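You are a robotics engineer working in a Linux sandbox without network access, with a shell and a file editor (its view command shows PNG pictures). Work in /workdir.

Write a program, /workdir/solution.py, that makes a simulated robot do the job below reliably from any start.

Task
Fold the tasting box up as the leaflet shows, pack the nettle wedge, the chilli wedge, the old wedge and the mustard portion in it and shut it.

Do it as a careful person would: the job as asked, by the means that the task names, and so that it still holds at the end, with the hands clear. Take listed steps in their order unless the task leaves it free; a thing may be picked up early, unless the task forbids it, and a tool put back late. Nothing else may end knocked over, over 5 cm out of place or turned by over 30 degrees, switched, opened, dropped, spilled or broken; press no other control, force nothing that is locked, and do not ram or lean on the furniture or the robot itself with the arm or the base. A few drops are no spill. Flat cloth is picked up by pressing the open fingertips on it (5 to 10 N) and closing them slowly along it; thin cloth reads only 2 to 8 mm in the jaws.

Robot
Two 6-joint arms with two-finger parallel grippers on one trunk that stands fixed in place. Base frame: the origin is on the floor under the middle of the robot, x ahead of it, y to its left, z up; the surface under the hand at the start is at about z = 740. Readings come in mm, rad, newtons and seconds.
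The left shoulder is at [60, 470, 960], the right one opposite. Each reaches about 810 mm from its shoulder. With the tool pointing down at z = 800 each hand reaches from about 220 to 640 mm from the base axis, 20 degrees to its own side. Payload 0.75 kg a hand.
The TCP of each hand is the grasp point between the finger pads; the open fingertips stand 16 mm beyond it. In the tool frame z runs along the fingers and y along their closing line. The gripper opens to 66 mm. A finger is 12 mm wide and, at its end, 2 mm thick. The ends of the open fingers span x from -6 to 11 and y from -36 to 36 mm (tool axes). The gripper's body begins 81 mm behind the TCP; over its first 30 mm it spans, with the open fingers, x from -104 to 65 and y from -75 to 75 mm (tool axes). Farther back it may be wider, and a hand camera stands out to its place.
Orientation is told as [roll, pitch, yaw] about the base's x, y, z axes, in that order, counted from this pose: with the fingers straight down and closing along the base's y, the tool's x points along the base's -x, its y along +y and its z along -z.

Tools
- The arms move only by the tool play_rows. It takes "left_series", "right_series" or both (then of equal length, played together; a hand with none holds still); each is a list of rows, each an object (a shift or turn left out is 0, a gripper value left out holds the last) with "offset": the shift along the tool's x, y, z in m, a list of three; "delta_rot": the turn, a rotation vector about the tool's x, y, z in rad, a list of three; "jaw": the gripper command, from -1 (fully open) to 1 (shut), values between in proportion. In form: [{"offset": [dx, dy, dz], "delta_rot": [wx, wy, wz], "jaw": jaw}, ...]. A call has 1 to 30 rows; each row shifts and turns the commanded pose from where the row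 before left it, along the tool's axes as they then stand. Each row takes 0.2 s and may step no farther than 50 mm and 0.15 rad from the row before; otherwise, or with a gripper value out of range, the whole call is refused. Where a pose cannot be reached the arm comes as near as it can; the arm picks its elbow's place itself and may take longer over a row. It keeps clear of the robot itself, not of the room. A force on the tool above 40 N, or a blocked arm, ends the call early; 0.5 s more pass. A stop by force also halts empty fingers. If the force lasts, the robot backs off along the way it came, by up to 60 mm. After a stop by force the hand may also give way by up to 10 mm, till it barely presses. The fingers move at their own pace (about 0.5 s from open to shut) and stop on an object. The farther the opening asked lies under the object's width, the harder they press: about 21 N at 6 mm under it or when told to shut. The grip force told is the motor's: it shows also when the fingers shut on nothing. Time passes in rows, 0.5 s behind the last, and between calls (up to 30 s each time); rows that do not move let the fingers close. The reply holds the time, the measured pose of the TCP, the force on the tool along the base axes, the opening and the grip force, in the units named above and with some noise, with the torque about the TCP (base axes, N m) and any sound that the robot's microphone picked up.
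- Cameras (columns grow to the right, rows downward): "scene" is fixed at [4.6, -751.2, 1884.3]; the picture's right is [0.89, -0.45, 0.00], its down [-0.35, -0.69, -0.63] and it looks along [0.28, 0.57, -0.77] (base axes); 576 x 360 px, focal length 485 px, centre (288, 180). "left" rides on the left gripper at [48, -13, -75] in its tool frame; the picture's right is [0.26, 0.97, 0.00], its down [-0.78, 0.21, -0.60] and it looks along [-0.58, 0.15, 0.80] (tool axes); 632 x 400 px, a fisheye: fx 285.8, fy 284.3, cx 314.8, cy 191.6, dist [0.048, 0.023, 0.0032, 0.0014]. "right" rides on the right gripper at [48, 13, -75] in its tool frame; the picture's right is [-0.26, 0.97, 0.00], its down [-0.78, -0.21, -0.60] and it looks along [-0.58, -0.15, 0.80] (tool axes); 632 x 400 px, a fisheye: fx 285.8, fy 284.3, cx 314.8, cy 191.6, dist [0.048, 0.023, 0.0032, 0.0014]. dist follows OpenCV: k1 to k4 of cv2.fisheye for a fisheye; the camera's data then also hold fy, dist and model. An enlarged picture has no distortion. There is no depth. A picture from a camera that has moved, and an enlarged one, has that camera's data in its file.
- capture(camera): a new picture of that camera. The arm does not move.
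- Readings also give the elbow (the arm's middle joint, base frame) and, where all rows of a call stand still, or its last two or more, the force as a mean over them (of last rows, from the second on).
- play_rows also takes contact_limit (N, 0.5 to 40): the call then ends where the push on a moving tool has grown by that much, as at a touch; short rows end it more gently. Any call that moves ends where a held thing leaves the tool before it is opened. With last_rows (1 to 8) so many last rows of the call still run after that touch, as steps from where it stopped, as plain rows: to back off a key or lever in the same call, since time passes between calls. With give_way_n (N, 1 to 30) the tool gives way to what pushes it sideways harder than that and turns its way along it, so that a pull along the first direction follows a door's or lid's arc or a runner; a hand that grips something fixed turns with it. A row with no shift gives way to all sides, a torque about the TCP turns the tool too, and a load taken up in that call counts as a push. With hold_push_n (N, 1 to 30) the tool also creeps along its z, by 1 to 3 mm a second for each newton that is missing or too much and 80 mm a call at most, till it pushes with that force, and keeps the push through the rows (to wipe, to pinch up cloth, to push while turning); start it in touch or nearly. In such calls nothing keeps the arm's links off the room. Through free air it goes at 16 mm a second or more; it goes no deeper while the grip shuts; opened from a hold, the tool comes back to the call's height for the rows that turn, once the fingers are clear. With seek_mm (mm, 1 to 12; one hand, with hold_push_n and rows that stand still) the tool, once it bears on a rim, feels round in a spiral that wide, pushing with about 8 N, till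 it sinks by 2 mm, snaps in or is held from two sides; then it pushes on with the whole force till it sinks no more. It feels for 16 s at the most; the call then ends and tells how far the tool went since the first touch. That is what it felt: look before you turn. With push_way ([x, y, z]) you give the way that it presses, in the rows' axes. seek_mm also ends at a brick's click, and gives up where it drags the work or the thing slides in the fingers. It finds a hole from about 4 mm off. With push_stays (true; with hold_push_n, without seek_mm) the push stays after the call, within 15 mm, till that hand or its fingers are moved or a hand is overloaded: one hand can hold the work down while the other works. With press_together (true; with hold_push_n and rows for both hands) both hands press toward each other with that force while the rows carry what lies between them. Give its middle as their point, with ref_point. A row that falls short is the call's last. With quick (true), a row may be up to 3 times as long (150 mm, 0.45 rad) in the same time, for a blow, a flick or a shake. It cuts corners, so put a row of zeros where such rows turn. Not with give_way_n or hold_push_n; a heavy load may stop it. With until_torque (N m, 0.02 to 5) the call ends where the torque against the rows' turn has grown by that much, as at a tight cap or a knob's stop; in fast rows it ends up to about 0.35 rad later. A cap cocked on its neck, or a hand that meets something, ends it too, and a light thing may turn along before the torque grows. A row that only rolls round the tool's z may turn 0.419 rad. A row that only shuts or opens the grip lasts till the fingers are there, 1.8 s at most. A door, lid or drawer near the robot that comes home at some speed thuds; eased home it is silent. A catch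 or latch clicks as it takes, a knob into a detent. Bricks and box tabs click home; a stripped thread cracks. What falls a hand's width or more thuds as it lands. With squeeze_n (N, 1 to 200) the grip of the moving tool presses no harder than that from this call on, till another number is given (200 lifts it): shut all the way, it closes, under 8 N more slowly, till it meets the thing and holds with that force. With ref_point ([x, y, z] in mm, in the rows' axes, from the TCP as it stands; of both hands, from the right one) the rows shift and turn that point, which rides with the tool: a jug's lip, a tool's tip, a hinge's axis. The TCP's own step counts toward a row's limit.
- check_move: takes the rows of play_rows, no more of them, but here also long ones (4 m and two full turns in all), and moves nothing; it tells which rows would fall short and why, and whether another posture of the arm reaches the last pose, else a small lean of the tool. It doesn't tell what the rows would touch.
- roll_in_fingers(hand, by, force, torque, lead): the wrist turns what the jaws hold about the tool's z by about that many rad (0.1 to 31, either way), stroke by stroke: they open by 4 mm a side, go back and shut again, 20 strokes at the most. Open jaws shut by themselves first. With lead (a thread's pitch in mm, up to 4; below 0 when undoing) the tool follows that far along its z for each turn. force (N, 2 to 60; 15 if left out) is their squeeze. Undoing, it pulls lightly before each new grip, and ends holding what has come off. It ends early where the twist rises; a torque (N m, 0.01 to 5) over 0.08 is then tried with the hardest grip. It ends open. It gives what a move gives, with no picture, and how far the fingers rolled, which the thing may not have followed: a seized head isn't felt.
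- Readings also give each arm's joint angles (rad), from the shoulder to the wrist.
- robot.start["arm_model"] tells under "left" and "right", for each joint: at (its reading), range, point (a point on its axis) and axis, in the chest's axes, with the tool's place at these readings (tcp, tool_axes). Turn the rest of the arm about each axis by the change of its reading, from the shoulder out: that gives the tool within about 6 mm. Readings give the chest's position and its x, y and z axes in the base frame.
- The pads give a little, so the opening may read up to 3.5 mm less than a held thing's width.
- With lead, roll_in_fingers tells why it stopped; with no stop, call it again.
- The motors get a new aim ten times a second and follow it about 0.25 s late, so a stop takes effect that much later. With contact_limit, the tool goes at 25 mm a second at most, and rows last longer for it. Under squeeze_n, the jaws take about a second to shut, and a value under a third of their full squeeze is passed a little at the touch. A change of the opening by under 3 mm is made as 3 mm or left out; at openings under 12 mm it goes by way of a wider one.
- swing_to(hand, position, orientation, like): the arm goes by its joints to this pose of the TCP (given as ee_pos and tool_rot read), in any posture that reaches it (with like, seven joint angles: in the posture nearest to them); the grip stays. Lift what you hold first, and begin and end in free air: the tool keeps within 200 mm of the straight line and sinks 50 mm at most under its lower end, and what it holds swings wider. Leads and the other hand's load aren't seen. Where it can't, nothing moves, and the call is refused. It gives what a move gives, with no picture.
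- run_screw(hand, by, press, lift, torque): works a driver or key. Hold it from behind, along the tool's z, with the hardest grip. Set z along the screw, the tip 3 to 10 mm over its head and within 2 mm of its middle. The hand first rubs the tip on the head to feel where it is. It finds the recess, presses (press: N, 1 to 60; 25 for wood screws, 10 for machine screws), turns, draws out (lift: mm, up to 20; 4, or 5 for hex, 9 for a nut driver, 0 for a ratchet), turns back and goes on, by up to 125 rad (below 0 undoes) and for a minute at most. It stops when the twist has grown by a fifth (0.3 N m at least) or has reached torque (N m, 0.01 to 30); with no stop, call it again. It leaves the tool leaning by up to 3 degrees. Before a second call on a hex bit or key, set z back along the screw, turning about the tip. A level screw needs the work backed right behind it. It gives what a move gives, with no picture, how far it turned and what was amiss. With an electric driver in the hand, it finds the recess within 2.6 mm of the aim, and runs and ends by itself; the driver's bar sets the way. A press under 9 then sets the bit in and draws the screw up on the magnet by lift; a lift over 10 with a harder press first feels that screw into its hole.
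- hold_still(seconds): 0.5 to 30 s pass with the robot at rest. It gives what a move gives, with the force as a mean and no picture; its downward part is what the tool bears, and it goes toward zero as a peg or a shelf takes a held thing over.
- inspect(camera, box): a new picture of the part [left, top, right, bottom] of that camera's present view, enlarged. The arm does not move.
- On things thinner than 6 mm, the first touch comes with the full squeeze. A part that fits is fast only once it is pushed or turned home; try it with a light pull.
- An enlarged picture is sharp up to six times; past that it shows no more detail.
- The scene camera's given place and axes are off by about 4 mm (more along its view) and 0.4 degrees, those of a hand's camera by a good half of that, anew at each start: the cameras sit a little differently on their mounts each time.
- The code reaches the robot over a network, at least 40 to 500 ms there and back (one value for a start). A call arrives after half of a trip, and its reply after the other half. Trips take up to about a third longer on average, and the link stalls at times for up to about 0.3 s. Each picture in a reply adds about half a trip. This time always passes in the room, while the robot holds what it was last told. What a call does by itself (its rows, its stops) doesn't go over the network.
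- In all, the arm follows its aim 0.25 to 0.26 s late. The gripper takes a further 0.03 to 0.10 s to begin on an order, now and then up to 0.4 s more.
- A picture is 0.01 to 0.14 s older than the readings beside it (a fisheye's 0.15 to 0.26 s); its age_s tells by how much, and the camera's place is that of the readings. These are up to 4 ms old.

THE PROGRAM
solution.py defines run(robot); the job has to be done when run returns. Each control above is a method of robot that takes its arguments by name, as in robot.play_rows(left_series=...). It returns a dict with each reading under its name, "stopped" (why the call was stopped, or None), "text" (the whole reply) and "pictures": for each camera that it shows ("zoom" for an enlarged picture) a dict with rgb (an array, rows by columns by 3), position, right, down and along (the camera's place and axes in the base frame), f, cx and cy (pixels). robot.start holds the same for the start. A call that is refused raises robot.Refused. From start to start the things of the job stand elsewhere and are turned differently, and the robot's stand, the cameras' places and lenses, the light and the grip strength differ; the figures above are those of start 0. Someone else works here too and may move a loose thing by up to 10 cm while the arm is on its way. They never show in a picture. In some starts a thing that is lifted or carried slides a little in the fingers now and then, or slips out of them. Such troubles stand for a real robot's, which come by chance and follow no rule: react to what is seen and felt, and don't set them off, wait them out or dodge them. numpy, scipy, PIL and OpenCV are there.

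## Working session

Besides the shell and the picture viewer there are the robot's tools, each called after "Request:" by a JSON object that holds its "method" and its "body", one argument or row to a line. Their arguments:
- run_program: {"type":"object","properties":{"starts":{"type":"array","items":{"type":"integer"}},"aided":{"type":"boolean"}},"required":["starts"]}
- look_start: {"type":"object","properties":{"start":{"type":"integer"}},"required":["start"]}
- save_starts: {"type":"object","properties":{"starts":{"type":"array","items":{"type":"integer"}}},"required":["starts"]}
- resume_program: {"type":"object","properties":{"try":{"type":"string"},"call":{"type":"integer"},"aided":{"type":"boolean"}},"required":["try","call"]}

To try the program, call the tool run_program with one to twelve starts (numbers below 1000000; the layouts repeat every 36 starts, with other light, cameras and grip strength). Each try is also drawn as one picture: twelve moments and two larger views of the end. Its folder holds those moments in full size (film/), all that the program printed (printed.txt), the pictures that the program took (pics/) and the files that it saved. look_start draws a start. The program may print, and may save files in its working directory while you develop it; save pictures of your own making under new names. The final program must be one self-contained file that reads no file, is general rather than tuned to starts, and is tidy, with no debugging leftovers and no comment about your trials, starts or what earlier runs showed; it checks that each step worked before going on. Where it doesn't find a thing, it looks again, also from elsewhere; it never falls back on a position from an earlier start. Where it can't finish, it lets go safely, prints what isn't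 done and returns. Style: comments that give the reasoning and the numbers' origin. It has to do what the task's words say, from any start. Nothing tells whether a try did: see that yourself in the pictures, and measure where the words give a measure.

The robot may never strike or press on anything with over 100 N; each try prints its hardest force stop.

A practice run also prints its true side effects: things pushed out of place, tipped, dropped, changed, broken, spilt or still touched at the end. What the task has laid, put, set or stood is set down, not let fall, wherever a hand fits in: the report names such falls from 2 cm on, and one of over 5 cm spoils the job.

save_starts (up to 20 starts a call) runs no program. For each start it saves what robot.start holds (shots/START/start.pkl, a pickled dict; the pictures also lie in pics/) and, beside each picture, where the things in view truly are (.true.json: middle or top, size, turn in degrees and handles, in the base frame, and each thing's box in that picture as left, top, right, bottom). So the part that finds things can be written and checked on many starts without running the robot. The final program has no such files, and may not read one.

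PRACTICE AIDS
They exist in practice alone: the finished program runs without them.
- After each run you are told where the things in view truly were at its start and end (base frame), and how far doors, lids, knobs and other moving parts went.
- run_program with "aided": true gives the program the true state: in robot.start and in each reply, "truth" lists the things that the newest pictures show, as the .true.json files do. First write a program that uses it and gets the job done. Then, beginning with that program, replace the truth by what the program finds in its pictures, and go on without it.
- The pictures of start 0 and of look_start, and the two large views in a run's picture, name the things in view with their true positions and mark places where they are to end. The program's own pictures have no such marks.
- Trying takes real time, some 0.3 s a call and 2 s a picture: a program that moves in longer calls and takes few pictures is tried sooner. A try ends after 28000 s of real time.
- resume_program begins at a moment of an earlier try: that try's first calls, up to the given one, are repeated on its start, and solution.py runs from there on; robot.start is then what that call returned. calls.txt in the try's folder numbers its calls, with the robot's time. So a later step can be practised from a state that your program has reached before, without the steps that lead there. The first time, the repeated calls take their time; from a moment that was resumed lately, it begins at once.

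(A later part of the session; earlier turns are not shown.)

View /workdir/runs/102_start91/film.png

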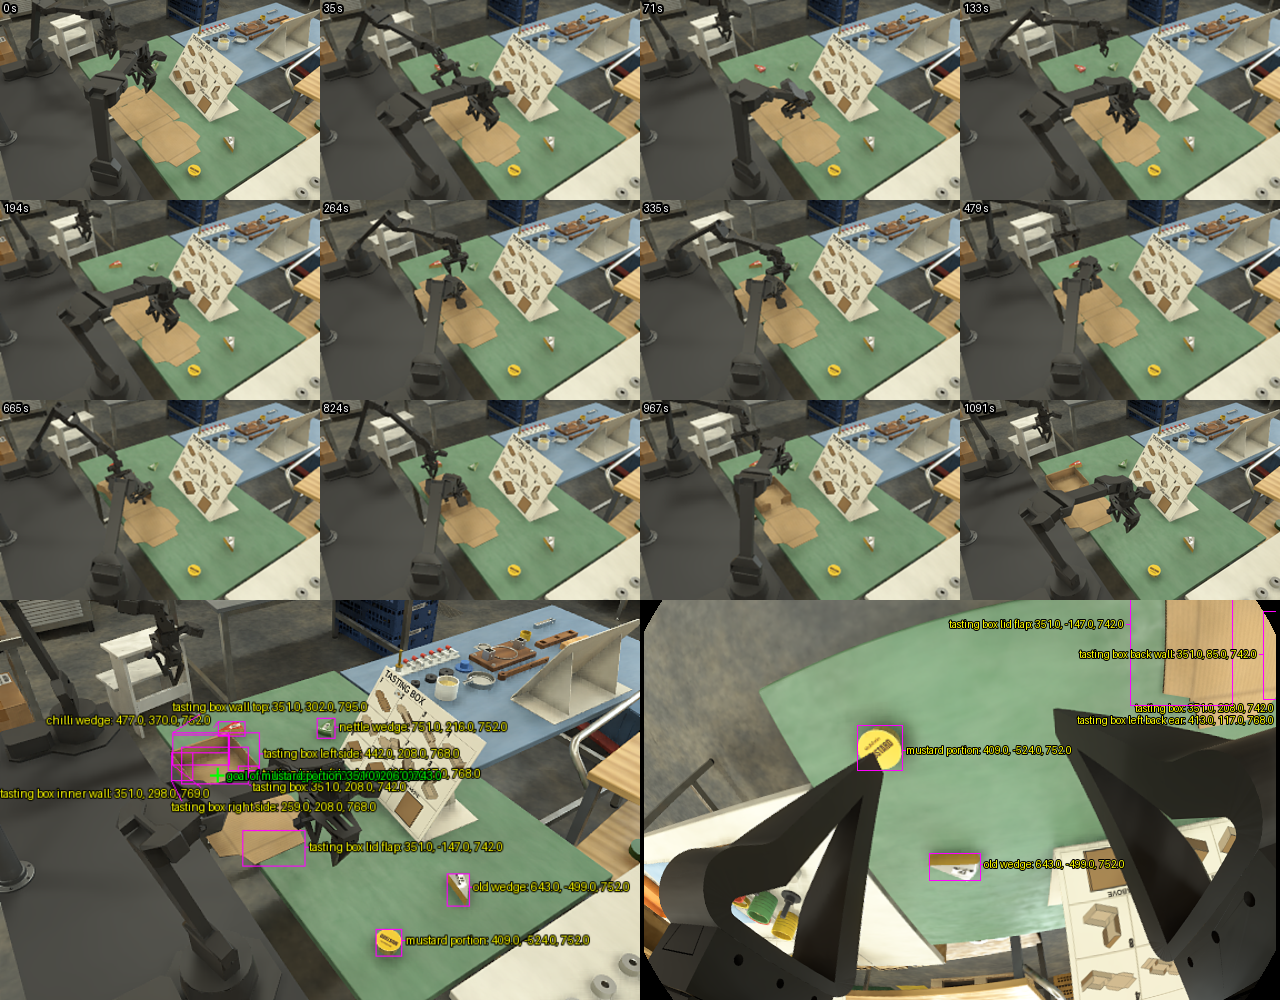

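View /workdir/runs/102_start95/film.png

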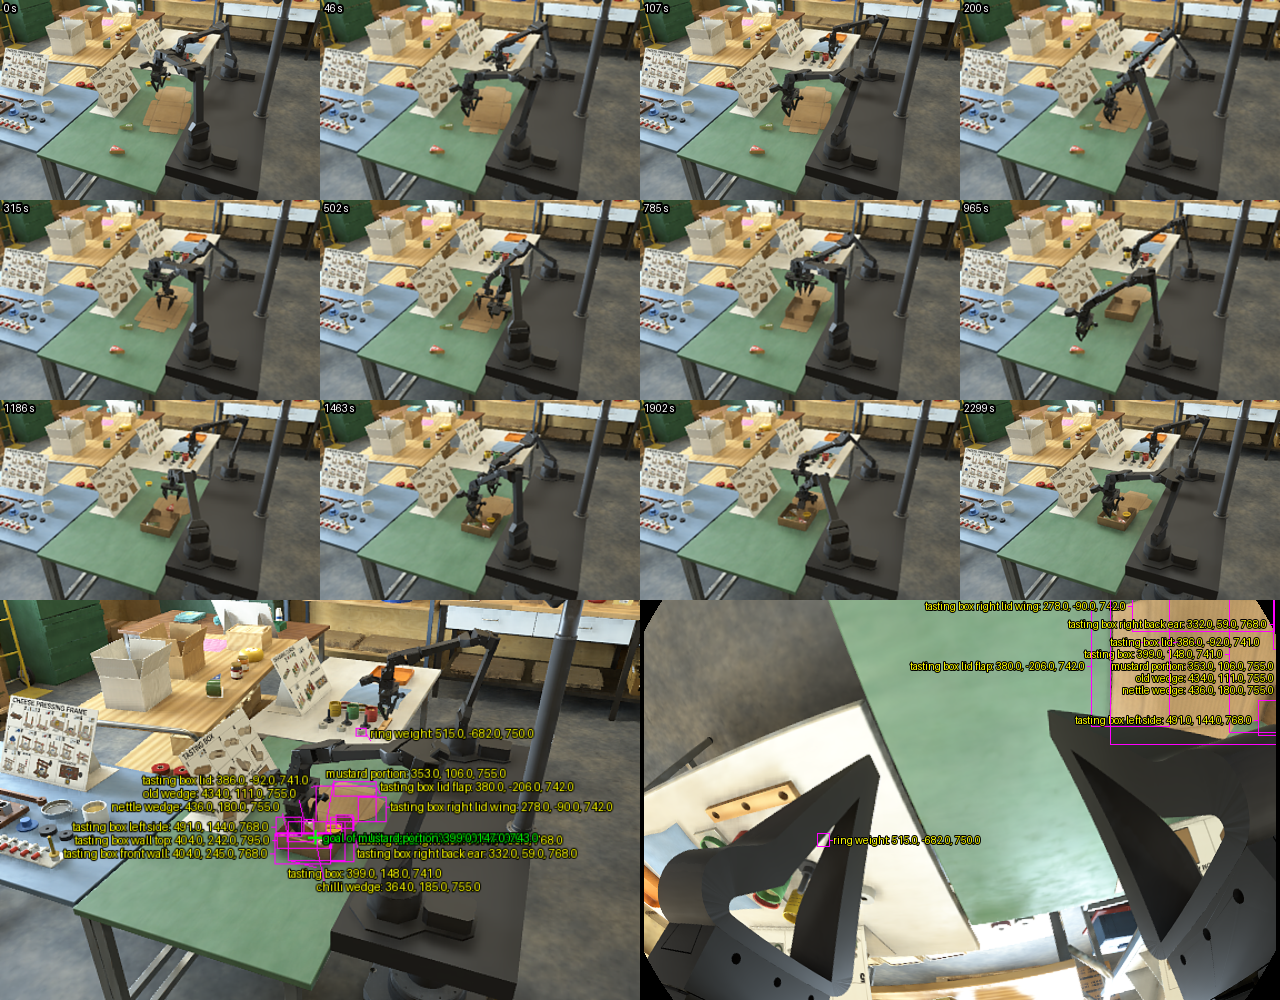

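```bash
cd /workdir; wc -l dev/src/*; ls runs | tail -15; cat dev/src/70_job.py
```

```text
    94 dev/src/10_base.py
   152 dev/src/20_arm.py
    78 dev/src/30_vision.py
    98 dev/src/35_box.py
   229 dev/src/40_blank.py
   126 dev/src/45_items.py
   273 dev/src/50_robot.py
   537 dev/src/60_fold.py
   347 dev/src/65_pack.py
   187 dev/src/70_job.py
    23 dev/src/80_run.py
   156 dev/src/90_dev.py
  2300 total
099_start84
100_start84
101_start84
102_start100
102_start84
102_start85
102_start91
102_start92
102_start93
102_start94
102_start95
102_start96
102_start97
102_start98
102_start99


# ---------------------------------------------------------------------------------------------
# The job
# ---------------------------------------------------------------------------------------------

# The places of the box at which both hands reach all that a part of the work needs.
TRAY_PLACE, PACK_PLACE, LID_PLACE, SHUT_PLACE = vec(400, 60, 0), vec(350, 210, 0), vec(400, 150, 0), vec(385, 0, 0)
LOCKED = {"top": 88, "inner": 92, "near front ear": 90, "far front ear": 90}


class Job:
    """The steps of the job. A crease springs back to 0.66 * (angle - 15) degrees, so each free
    panel is bent to about 155 degrees to stay square, and every step ends with a look at it."""

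    def __init__(self, rig):
        self.rig = rig
        self.box = self.packer = self.place = None

    def attempt(self, act, *arguments):
        """Do something to the box, and take the hands off it whether that works or not."""
        try:
            act(*arguments)
            self.box.release()
        except Trouble as why:
            log('   STOPPED', why)
            self.box.holder = None
            self.rig.back_off()

    def until(self, done, act, tries, failure, guesses=({},), **ranges):
        """Act and look until a test passes. `ranges` are those of the creases that the act moves."""
        for count in range(tries):
            if done():
                return
            if act != self.slide:
                self.keep_within(16)
            self.attempt(act, count)
            self.box.see(guesses, **ranges)
        if not done():
            raise Trouble(failure)

    def slide(self, _):
        self.box.slide(self.place)

    def keep_within(self, margin):
        """Slide the box back if it, or a point 200 mm out on it, is so far from its place."""
        self.until(lambda: np.abs((self.box.shape.place - self.place) * (1, 1, 200)).max() < margin,
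                   self.slide, 6, "the box would not slide into place")

    def bring(self, place, middle, margin):
        self.place, self.box.middle = place, middle
        self.keep_within(margin)

    def for_arm(self, hand, place):
        """A place, shifted by the error of the foot of the arm whose reach it tests."""
        return place + np.r_[self.rig.arms[hand].error[6:8], 0]

    def swept(self, goal, angles):
        """The outlines that the box covers on its way to a place."""
        steps = [outlines(Shape(place, angles)) for place in np.linspace(self.box.shape.place, goal, 5)[1:]]
        return [np.vstack(panel) for panel in zip(*steps)]

    def prepare(self):
        self.box = Folder(self.rig, self.rig.calibrate())
        self.packer = Packer(self.box)
        goal = self.for_arm("left", TRAY_PLACE)
        # The left hand lies low beyond the blank's end when it lifts the front wall.
        hand = apply(flat(*goal), [(u, v, 0) for u in (-30, 30) for v in (200, 262)])
        tray = apply(flat(*self.for_arm("left", PACK_PLACE)), PANELS["floor"].corners)
        self.packer.clear(self.swept(goal, {}) + [hand, tray])
        self.box.shape = self.rig.find(self.box.shape)
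        self.bring(goal, 0, 5)

    def stand_up(self, name, hand, lift, push, top, least, **others):
        """Fold a side, wing or flap. `lift` and `push` are where to hold, and where along the crease to work."""
        box, pushed = self.box, []

        def fold(count):
            # The pushing pad is sure to catch an edge that stands at 11 degrees, and mostly one at 8.
            least_start = 20 if count - 1 in pushed else 11 if count < 3 else 8
            if box.angle(name) < least_start:
                box.hold(hand, lift[0], jaw=56, press=26)
                box.start_fold(name, lift[1])
            else:
                pushed.append(count)
                box.hold(hand, push[0], press=24)
                box.push_over(name, push[1], top + 4 * (box.angle(name) > 45))

        self.until(lambda: box.angle(name) > least, fold, 14, f"the {name} would not stay up",
                   **{name: (-3, 110)}, **others)

    def sides(self):
        for where in ("far", "near"):
            self.stand_up(where + " side", "right", ((0, -15), 70), ((0, 22), 43), 152, 82,
                          **{f"{where} {end} ear": (-60, 20) for end in ("front", "back")})

    def ears(self):
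        box, sides = self.box, {"far side": (70, 100), "near side": (70, 100)}
        # The back ears are bent farther and for longer: nothing pushes them square afterwards.
        for end, hand, spot, jaw, top, dwell in (("back", "left", (0, 50), 60, 163, 6),
                                                 ("front", "right", (0, -35), 50, 160, 1)):
            ears = [f"{where} {end} ear" for where in ("far", "near")]

            def fold(_):
                box.hold(hand, spot, jaw=jaw, tilt=22, press=22)
                for ear in ears:
                    if box.angle(ear) < 70:
                        box.fold_ear(ear, top, dwell)
                for side in sides if end == "front" else ():
                    box.nudge(side)

            self.until(lambda: min(map(box.angle, ears)) > 70, fold, 3, f"the {end} ears would not stay in",
                       **sides, **dict.fromkeys(ears, (-40, 120)))

    def front(self):
        box, rig = self.box, self.rig

        def lift(_):
            box.hold("right", (0, -35), jaw=50, tilt=22)
            box.lift_edge("front", 109.5)

        def roll():
            clicks = rig.clicks
            box.hold("right", (0, -35), jaw=50, tilt=22)
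            if box.roll_front():
                box.press_top()
            if rig.clicks > clicks:
                box.shape.angles.update(LOCKED, front=89.5)
                box.fixed = list(LOCKED)

        for _ in range(4):
            self.until(lambda: box.angle("front") > 6, lift, 10, "the front wall would not lift", front=(-3, 45))
            checkpoint(self, f'edge{_}')
            self.attempt(roll)
            if box.fixed:
                box.see(front=(40, 95))
            else:
                box.see([{"front": 6, "top": 0, "inner": 0}, {"front": 50, "top": 40, "inner": 10},
                         {"front": 50, "top": 55, "inner": 50}], front=(-3, 70), top=(0, 70), inner=(0, 70))
            # A wall that is not locked springs back to 50 degrees; a locked one may read 10 too low.
            if box.fixed and box.angle("front") > 70:
                box.shape.angles["front"] = 89.5
                return
            box.fixed = []
        raise Trouble("the inner wall's tabs would not click home")

    def pack(self):
        goal = self.for_arm("left", PACK_PLACE)
        self.packer.clear(self.swept(goal, self.box.shape.angles))
        self.bring(goal, -110, 8)
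        for name in PORTIONS:
            self.packer.pack(name)

    def wings(self):
        self.bring(self.for_arm("right", LID_PLACE), -225, 8)
        for where in ("far", "near"):
            self.stand_up(where + " wing", "left", ((0, -195), -280), ((0, -232), -255), 157, 85)
        # The flap is left short of square, so that it will spring against the front wall.
        self.stand_up("flap", "left", ((0, -195), 0), ((0, -240), 0), 125, 55)

    def shut(self):
        box = self.box

        def turned():
            return box.angle("back") + box.angle("lid")

        def lift(_):
            box.pinch_front()
            box.tuck_ear(1)
            box.tuck_ear(-1)
            box.raise_lid()

        def close(count):
            if turned() < 166:
                box.push_lid()
                if not box.tuck_flap():
                    return
            box.press_lid(min(8 + 4 * count, 16))

        self.bring(SHUT_PLACE, -50, 10)
        checkpoint(self, 'back')
        self.until(lambda: turned() > 14, lift, 3, "the lid would not lift", back=(0, 60), lid=(-6, 40))
        checkpoint(self, 'raised')
        self.until(lambda: turned() > 174, close, 4, "the lid would not stay shut",
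                   [{"back": 88, "lid": 92, "flap": 88}, {"back": 82, "lid": 58, "flap": 45},
                    {"back": 50, "lid": 52, "flap": 45}, {"back": 25, "lid": 0}],
                   back=(15, 90), lid=(-6, 96), flap=(0, 100))
```

```bash
cd /workdir; cat dev/src/65_pack.py
```

```text
# ---------------------------------------------------------------------------------------------
# Packing
# ---------------------------------------------------------------------------------------------

# The wedges lie on the tray's diagonals, their points 6 mm from the middle: that leaves room for
# the fingers on both sides of each, and 7 mm for the lid's wings along the walls.
SLOTS = {name: vec(60 * np.cos(rad(angle)), 60 * np.sin(rad(angle)), rad(angle))
         for name, angle in zip(PORTIONS, (45, 135, -45, -135))}
# A portion that slipped out over a wall would tumble. So each is first set down on the flat lid,
# and then goes in low and lengthwise, through the gap of 62 mm between the back ears.
ENTRIES = {name: rad(90) * np.sign(slot[1]) for name, slot in SLOTS.items()}
LOW, IN_GAP = 35, 46     # its foot's height: just above the others, and where the ears' corners are cut off
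UPRIGHT_REACH = 570      # from the shoulder, seen from above, for a hand that points straight down
SQUEEZE = 4.5            # N; soft food dents from 7 N on, and the first touch overshoots a little


def outlines(shape, standing=False):
    """The panels as they are seen from above: all, or only those that stand up."""
    corners = [apply(move, np.vstack([PANELS[name].corners + UP * z for z in (0, CARD)]))
               for name, move in shape.moves().items()]
    return [X for X in corners if not standing or X[:, 2].max() > TABLE + 10]


def clearance(X, others):
    """How far, seen from above, the hull of some points lies from the hulls of others."""
    def hull(X):
        corners = cv2.convexHull(X[:, :2].astype(np.float32))[:, 0]
        return corners, unit((np.roll(corners, -1, 0) - corners)[:, ::-1] * (1, -1))

    def apart(A, B):
        return ((B[0] @ A[1].T).min(0) - (A[0] * A[1]).sum(1)).max()

    mine = hull(np.asarray(X))
    return min((max(apart(mine, other), apart(other, mine)) for other in map(hull, others)), default=np.inf)


def fingers(T, opening):
    """The two fingers' ends, as far up as a wall reaches; each flares by 20 degrees."""
    return [apply(T, [(x, side * (opening / 2 + y), -25) for x in (-14, 20) for y in (0, 16)]) for side in (1, -1)]


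def mount_room(T):
    """How well the camera mount keeps off the robot's platform, and off the leaflet behind the box."""
    x, y, _ = apply(T, (-118, 0, -95))
    return min(x - 180, np.hypot(x - 750, y) - 250, 150) - 10 * T[0, 0]


def hand_for(place):
    """The hand on a place's side. The middle belongs to the left one, which fills the tray."""
    return HANDS[int(place[1] < -40)]


class Packer:
    """Finds the portions, and carries them aside or into the box."""

    def __init__(self, folder):
        self.folder, self.rig = folder, folder.rig
        self.places = {}            # where each portion was last seen or put
        self.views = []             # the last survey of the table

    def ground(self, place):
        return TABLE + CARD * (clearance(footprint("", place), outlines(self.folder.shape)) < 0)

    def obstacles(self, name):
        return outlines(self.folder.shape, True) + [footprint(*item) for item in self.places.items() if item[0] != name]

    def survey(self):
        """Look over the whole table; gives all that may be a portion, the surest first."""
        rig, self.views, found = self.rig, [], []
        for x, z, lean in ((300, 1060, 18), (330, 1120, 0), (330, 1120, -16), (330, 1120, -32)):
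            rig.play({hand: rig.joint_track(hand, [tip_at((x, 380 * arm.side, z), hand_axes((lean, 0)))], 66)
                      for hand, arm in rig.arms.items()})
            self.views += rig.look(*HANDS)
        rig.rest()
        self.views.append(rig.overview())
        for view in self.views:
            found += portions_in(view, (500, 0), (300, 650))
            found += portions_in(view, apply(self.folder.shape.frame, -120 * V)[:2], (130, 250), TABLE + CARD)
        return sorted(found, key=lambda match: -match[0])

    def glance(self, hand, name, place, span):
        """How well a hand's camera shows a portion near a place, and where."""
        view, = self.rig.look(hand)
        found = portions_in(view, place[:2], span, self.ground(place))
        log('   look', name, place[:2], [(round(float(s), 2), n[:3], np.round(p * (1, 1, 57.3)).tolist()) for s, n, p in found])
        return next(((score, seen) for score, kind, seen in found if kind == name), (0, None))

    def look_at(self, name, place):
        """Look for a portion from close by, twice if it is not where it was; True if it is found."""
        for _ in range(2):
            hand = hand_for(place)
            arm, point = self.rig.arms[hand], vec(*place[:2], TABLE + 110)
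            out = unit((point - arm.shoulder) * (1, 1, 0))
            R = about_z(np.arctan2(out[1], out[0])) @ hand_axes((-12, 0))
            poses = [tip_at(point - back * out, R) for back in range(50, 200, 10)]
            self.rig.make_way(hand)
            self.rig.travel(hand, next((T for T in poses if arm.solve(T) is not None), poses[-1]), jaw=66)
            score, seen = self.glance(hand, name, place, 125)
            if seen is None:
                return False
            if score > 0.45 and np.linalg.norm((seen - place)[:2]) < 40:
                self.places[name] = seen
                return True
            place = seen
        return False

    def locate(self, name):
        """Where a portion is right now."""
        if name in self.places and self.look_at(name, self.places[name]):
            return self.places[name]
        for _ in range(2):
            tried = []
            for _, kind, place in self.survey():
                if kind == name and len(tried) < 4 and all(np.linalg.norm((place - p)[:2]) > 40 for p in tried):
                    tried.append(place)
                    if self.look_at(name, place):
                        return self.places[name]
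        raise Trouble(f"the {name} is not to be found")

    def grips(self, name, tilt):
        """The poses within reach that grip a portion 7 mm above its foot, and the openings that
        there is room for, the roomiest first. The hand leans toward its shoulder by `tilt`."""
        place, wedge, obstacles = self.places[name], "wedge" in name, self.obstacles(name)
        arm, grips = self.rig.arms[hand_for(place)], []
        out = unit((place - arm.shoulder) * (1, 1, 0))
        for flip in rad([0, 180] if wedge else np.arange(0, 360, 30)):
            R = turn(np.cross(out, UP) * rad(tilt)) @ about_z(place[2] + flip) @ TOOL_DOWN
            # Of a leaning hand's open fingers, the lower one has to stay off the table.
            height = max(7, 3 + 33 * abs(R[2, 1])) + self.ground(place) - TABLE
            # The pads meet a wedge with their edges, so their middles lie 8 mm short of its centre of mass.
            T = tip_at(apply(flat(*place), (-8 * wedge, 0, height)), R)
            if any(arm.solve(raised(T, up)) is None for up in (-5, 85)):
                continue
            for opening in (66, 56, 48) if wedge else (66, 60):
                if min(clearance(X, obstacles) for X in fingers(T, opening)) > 0:
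                    grips.append((mount_room(T) + opening, T, opening))
                    break
        return [grip[1:] for grip in sorted(grips, key=lambda grip: -grip[0])]

    def stations(self, name, goal):
        """The places that a portion has to pass on its way to a goal, each with a height."""
        shape, place = self.folder.shape, self.places[name]
        (_, v, yaw), end = shape.local(place), shape.local(goal)
        if np.abs(end[:2]).max() < 90:
            along = ENTRIES[name] if "wedge" in name else yaw
            way = [((0, at, along), height) for at, height in ((-165, LOW), (-140, IN_GAP), (-48, IN_GAP)) if at > v]
        elif np.abs(end[0]) < 90 and end[1] < -125 < v:
            # Round the far side: it turns where its point clears the wall, and goes on lengthwise.
            way = [(at, LOW) for at in ((160, v, yaw), (160, v, end[2]), (142, -125, end[2]), (90, -165, end[2]))]
        else:
            # The hand draws back from the leaflet before it turns.
            way = [(shape.local((min(place[0], 500), *place[1:])), LOW)]
        return [(place, LOW), *[(shape.on_table(at), height) for at, height in way], (goal, LOW)]

    def route(self, name, grip, goal):
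        """The hand's poses that take a portion to a goal; None if it cannot, or would graze a wall."""
        place, walls = self.places[name], outlines(self.folder.shape, True)
        arm, hold = self.rig.arms[hand_for(place)], inverse(flat(*place)) @ raised(grip, TABLE - self.ground(place))
        stations = [np.r_[at, height] for at, height in self.stations(name, goal)]

        def carried(station):
            return raised(flat(*station[:3]), station[3]) @ hold

        drop = carried(np.r_[goal, self.ground(goal) - TABLE])
        joints = [arm.solve(T) for T in (*map(carried, stations), raised(drop, -5), raised(drop, 80))]
        if any(q is None for q in joints):
            return None
        way = stations[:1]
        for station, change in zip(stations[1:], np.diff(joints, axis=0)):
            # It turns the way that the wrist can.
            roll = change[0] - change[5]
            station[2] = way[-1][2] + roll + (station[2] - way[-1][2] - roll + np.pi) % (2 * np.pi) - np.pi
            count = int(np.linalg.norm((station - way[-1]) * (1, 1, 100, 1)) / 22) + 2
            way += list(np.linspace(way[-1], station, count)[1:])
        room = [clearance(footprint(name, station[:3]), walls) for station in way]
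        if min(room) < min(0, room[0]) - 2 or any(arm.solve(carried(station)) is None for station in way):
            return None
        return [*map(carried, way), drop]

    def way_for(self, name, goals, tilts):
        """A grip and its opening, one of the goals and the route there; or None."""
        obstacles = self.obstacles(name)
        for tilt in tilts:
            # Lifted between jaws that are askew by over 8 degrees, a portion may twist out of them.
            grips = [grip for grip in self.grips(name, tilt) if abs(grip[0][2, 1]) < 0.15]
            for goal in goals:
                for grip, opening in grips:
                    route = self.route(name, grip, goal)
                    if route and min(clearance(X, obstacles) for X in fingers(route[-1], width_of(name) + 12)) > 0:
                        return grip, opening, goal, route
        return None

    def take(self, hand, name, grip, opening):
        """Grip a portion, after a last look from just above it; False if it is not there any more."""
        rig, place = self.rig, self.places[name]
        rig.travel(hand, raised(grip, 85), jaw=66)
        rig.go(hand, raised(grip, 55), step=20)
        rig.settle(hand)
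        _, seen = self.glance(hand, name, place, 25)
        if (seen is None or np.linalg.norm((seen - place)[:2]) > 7
                or "wedge" in name and np.cos(seen[2] - place[2]) < 0.99):
            return False
        rig.go(hand, raised(grip, 26), jaw=opening, step=15)
        rig.settle(hand)
        rig.go(hand, grip, step=10)
        rig.go(hand, *[(grip, 0, NONE)] * 10, squeeze_n=SQUEEZE)
        log(f'   grip {rig.arms[hand].width} g{rig.robot.last[hand + "_grasp_force"]}', dev_item(rig, name, hand))
        return abs(rig.arms[hand].width - width_of(name)) < 9

    def carry(self, name, grip, opening, goal, route):
        """Pick a portion up and set it down; False if it was missed or slipped out."""
        rig, hand = self.rig, hand_for(self.places[name])
        arm, (*way, drop), done = rig.arms[hand], route, False
        if self.take(hand, name, grip, opening):
            try:
                # It settles between the pads as it leaves the ground, and so light a grip follows slowly.
                rig.go(hand, *[raised(grip, up) for up in range(1, 11)], *way, step=25, carrying=True)
                log(f'   carried {arm.width}', dev_item(rig, name, hand))
                rig.settle(hand)
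                rig.go(hand, raised(drop, 6), *[raised(drop, -1)] * 2, step=6, carrying=True)
                done = arm.width > width_of(name) - 14
            except Trouble as why:
                log('   lost', why, arm.width)
                # A portion that is still in the jaws is taken back, not let fall.
                if arm.width > width_of(name) - 14:
                    here = np.argmin([gap(T, arm.tool())[0] for T in way])
                    with suppress(Stopped):
                        rig.go(hand, *way[:here][::-1], raised(grip, 6), grip, grip, step=15, carrying=True)
            self.places[name] = goal if done else arm.tip() * (1, 1, 0)
        T, wide = arm.tool(arm.aim), width_of(name) + 12 if done else min(opening, arm.width + 12)
        rig.go(hand, *[(T, wide, NONE)] * 5, (raised(T, TABLE + 115 - T[2, 3]), wide, NONE), step=15, squeeze_n=200)
        log('   put', dev_item(rig, name, hand))
        return done

    def shove(self, name):
        """Push a portion 45 mm with the shut fingers: out of a place where the open ones find no
        room beside it, or toward the arm if it lies too far out for a square grip."""
        rig, place, obstacles = self.rig, self.places[name], self.obstacles(name)
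        hand, pushes = hand_for(place), []
        arm = rig.arms[hand]
        out = unit((place - arm.shoulder) * (1, 1, 0))
        # Pushed square on a face, in line with its centre of mass, it goes straight.
        faces = ((0, 29), (108.6, 17), (-108.6, 17)) if "wedge" in name else [(a, 26) for a in range(0, 360, 30)]
        for (angle, radius), roll in product(faces, (90, -90)):
            face = raised(flat(*place[:2], place[2] + rad(angle)), self.ground(place) - TABLE)
            shift = -45 * face[:3, 0]
            for tilt in range(0, 45, 4):
                R = turn(np.cross(out, UP) * rad(tilt)) @ face[:3, :3] @ hand_axes(roll=roll)
                # The fingers reach 12 mm down its side; as they flare and lean, they meet its top edge first.
                touch = radius + 2 + 12 * max(0, np.tan(rad(20) + np.arcsin(R[:, 2] @ face[:3, 0])))
                start, end = (tip_at(apply(face, (x, 0, HIGH - 12)), R) for x in (touch + 9, touch - 45))
                if all(arm.solve(raised(T, up)) is not None for T in (start, end) for up in (0, 90)):
                    if min(clearance(X, obstacles) for X in fingers(start, 0)) > 0:
                        room = min(clearance(footprint(name, place) + shift, obstacles), 40)
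                        too_far = max(np.linalg.norm((place + shift - arm.shoulder)[:2]) - UPRIGHT_REACH, 0)
                        pushes.append((room - too_far + mount_room(start) / 20, start, end, shift))
                    break
        if not pushes:
            raise Trouble(f"the {name} cannot be got at")
        _, start, end, shift = max(pushes, key=lambda push: push[0])
        rig.travel(hand, raised(start, 90), jaw=0)
        rig.go(hand, raised(start, 25), step=20)
        rig.settle(hand)
        rig.go(hand, start, end, between(end, start, 0.25), step=6)
        rig.go(hand, raised(between(end, start, 0.25), 90))
        self.places[name] = place + shift
        log('   shoved', dev_item(rig, name, hand))

    def bare(self, place, radius):
        """Whether the last survey showed table all round a place, or else a portion."""
        points = apply(flat(*place), ring(rad(np.arange(0, 360, 15)), radius, 0))
        seen = np.any([view.sample(view.green, view.project(points)) > 0.65 for view in self.views], 0)
        known = np.any([np.linalg.norm(points[:, :2] - p[:2], axis=1) < 65 for p in self.places.values()], 0)
        return (seen | known).mean() > 0.85

    def set_aside(self, name, taken):
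        """Move a portion to the nearest place within easy reach that is clear of some outlines."""
        place = self.places[name]
        side = self.rig.arms[hand_for(place)].side
        others = [p for other, p in self.places.items() if other != name]
        spots = [vec(x, y * side, yaw) for x in range(350, 571, 20) for y in range(370, 481, 20) for yaw in (0, np.pi)]
        spots = [spot for spot in spots if all(np.linalg.norm((spot - p)[:2]) > 115 for p in others)
                 and self.bare(spot, 55) and clearance(footprint(name, spot), taken) > 33]
        spots.sort(key=lambda spot: np.linalg.norm((spot - place)[:2]) - 30 * np.cos(spot[2] - place[2]))
        way = self.way_for(name, spots[:24], range(0, 41, 4))
        if way:
            self.carry(name, *way)
        else:
            self.shove(name)

    def clear(self, taken):
        """Take the portions out of the outlines that the box and the hands are going to need."""
        if not self.views:
            self.places = {name: place for _, name, place in self.survey()[::-1]}
        for name in PORTIONS:
            for _ in range(6):
                if clearance(footprint(name, self.locate(name)), taken) > 22:
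                    break
                self.set_aside(name, taken)
            else:
                raise Trouble(f"the {name} is still in the way")
        self.rig.rest()

    def slots(self, name):
        """The free places in the tray: the portion's own slot, the others', and then any."""
        shape, others = self.folder.shape, [footprint(*item) for item in self.places.items() if item[0] != name]
        anywhere = sorted((vec(u, v, yaw) for u in range(-54, 55, 12) for v in range(-54, 55, 12)
                           for yaw in rad(np.arange(0, 360, 45))), key=lambda p: np.linalg.norm((p - SLOTS[name])[:2]))
        slots = [shape.on_table(slot) for slot in [SLOTS[name], *SLOTS.values(), *anywhere]
                 if np.abs(footprint(name, slot)[:, :2]).max() < 80]
        if "wedge" not in name:
            slots = [np.r_[slot[:2], self.places[name][2]] for slot in slots]
        return [slot for slot in slots if clearance(footprint(name, slot), others) > 3][:16]

    def is_packed(self, name):
        """Whether a portion lies inside the tray, and clear of where the wings come down (85.6 mm)."""
        return np.abs(footprint(name, self.folder.shape.local(self.places[name]))[:, :2]).max() < 84

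    def pack(self, name):
        """A portion that has slipped out, even inside the tray, is picked up again if it can be."""
        set_down = False
        for _ in range(12):
            self.folder.see()
            shape = self.folder.shape
            u, v, yaw = shape.local(self.locate(name))
            if set_down and self.is_packed(name):
                return
            inside = abs(u) < 92 and abs(v) < 125
            if inside or (abs(u) < 30 and v < 0 and (np.cos(yaw - ENTRIES[name]) > 0.8 or "wedge" not in name)):
                way = self.way_for(name, self.slots(name), [0])
                set_down = bool(way) and self.carry(name, *way)
                if not way and self.is_packed(name):
                    return
                if not way and inside:
                    self.shove(name)
                if way or inside:
                    continue
            turns = [ENTRIES[name]] if "wedge" in name else yaw + rad([0, 60, -60])
            on_lid = [shape.on_table((0, at, angle)) for at in (-190, -215) for angle in turns]
            way = self.way_for(name, on_lid, range(0, 17, 4))
            if way:
                self.carry(name, *way)
            else:
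                self.set_aside(name, outlines(shape))
        raise Trouble(f"the {name} would not go into the box")
```

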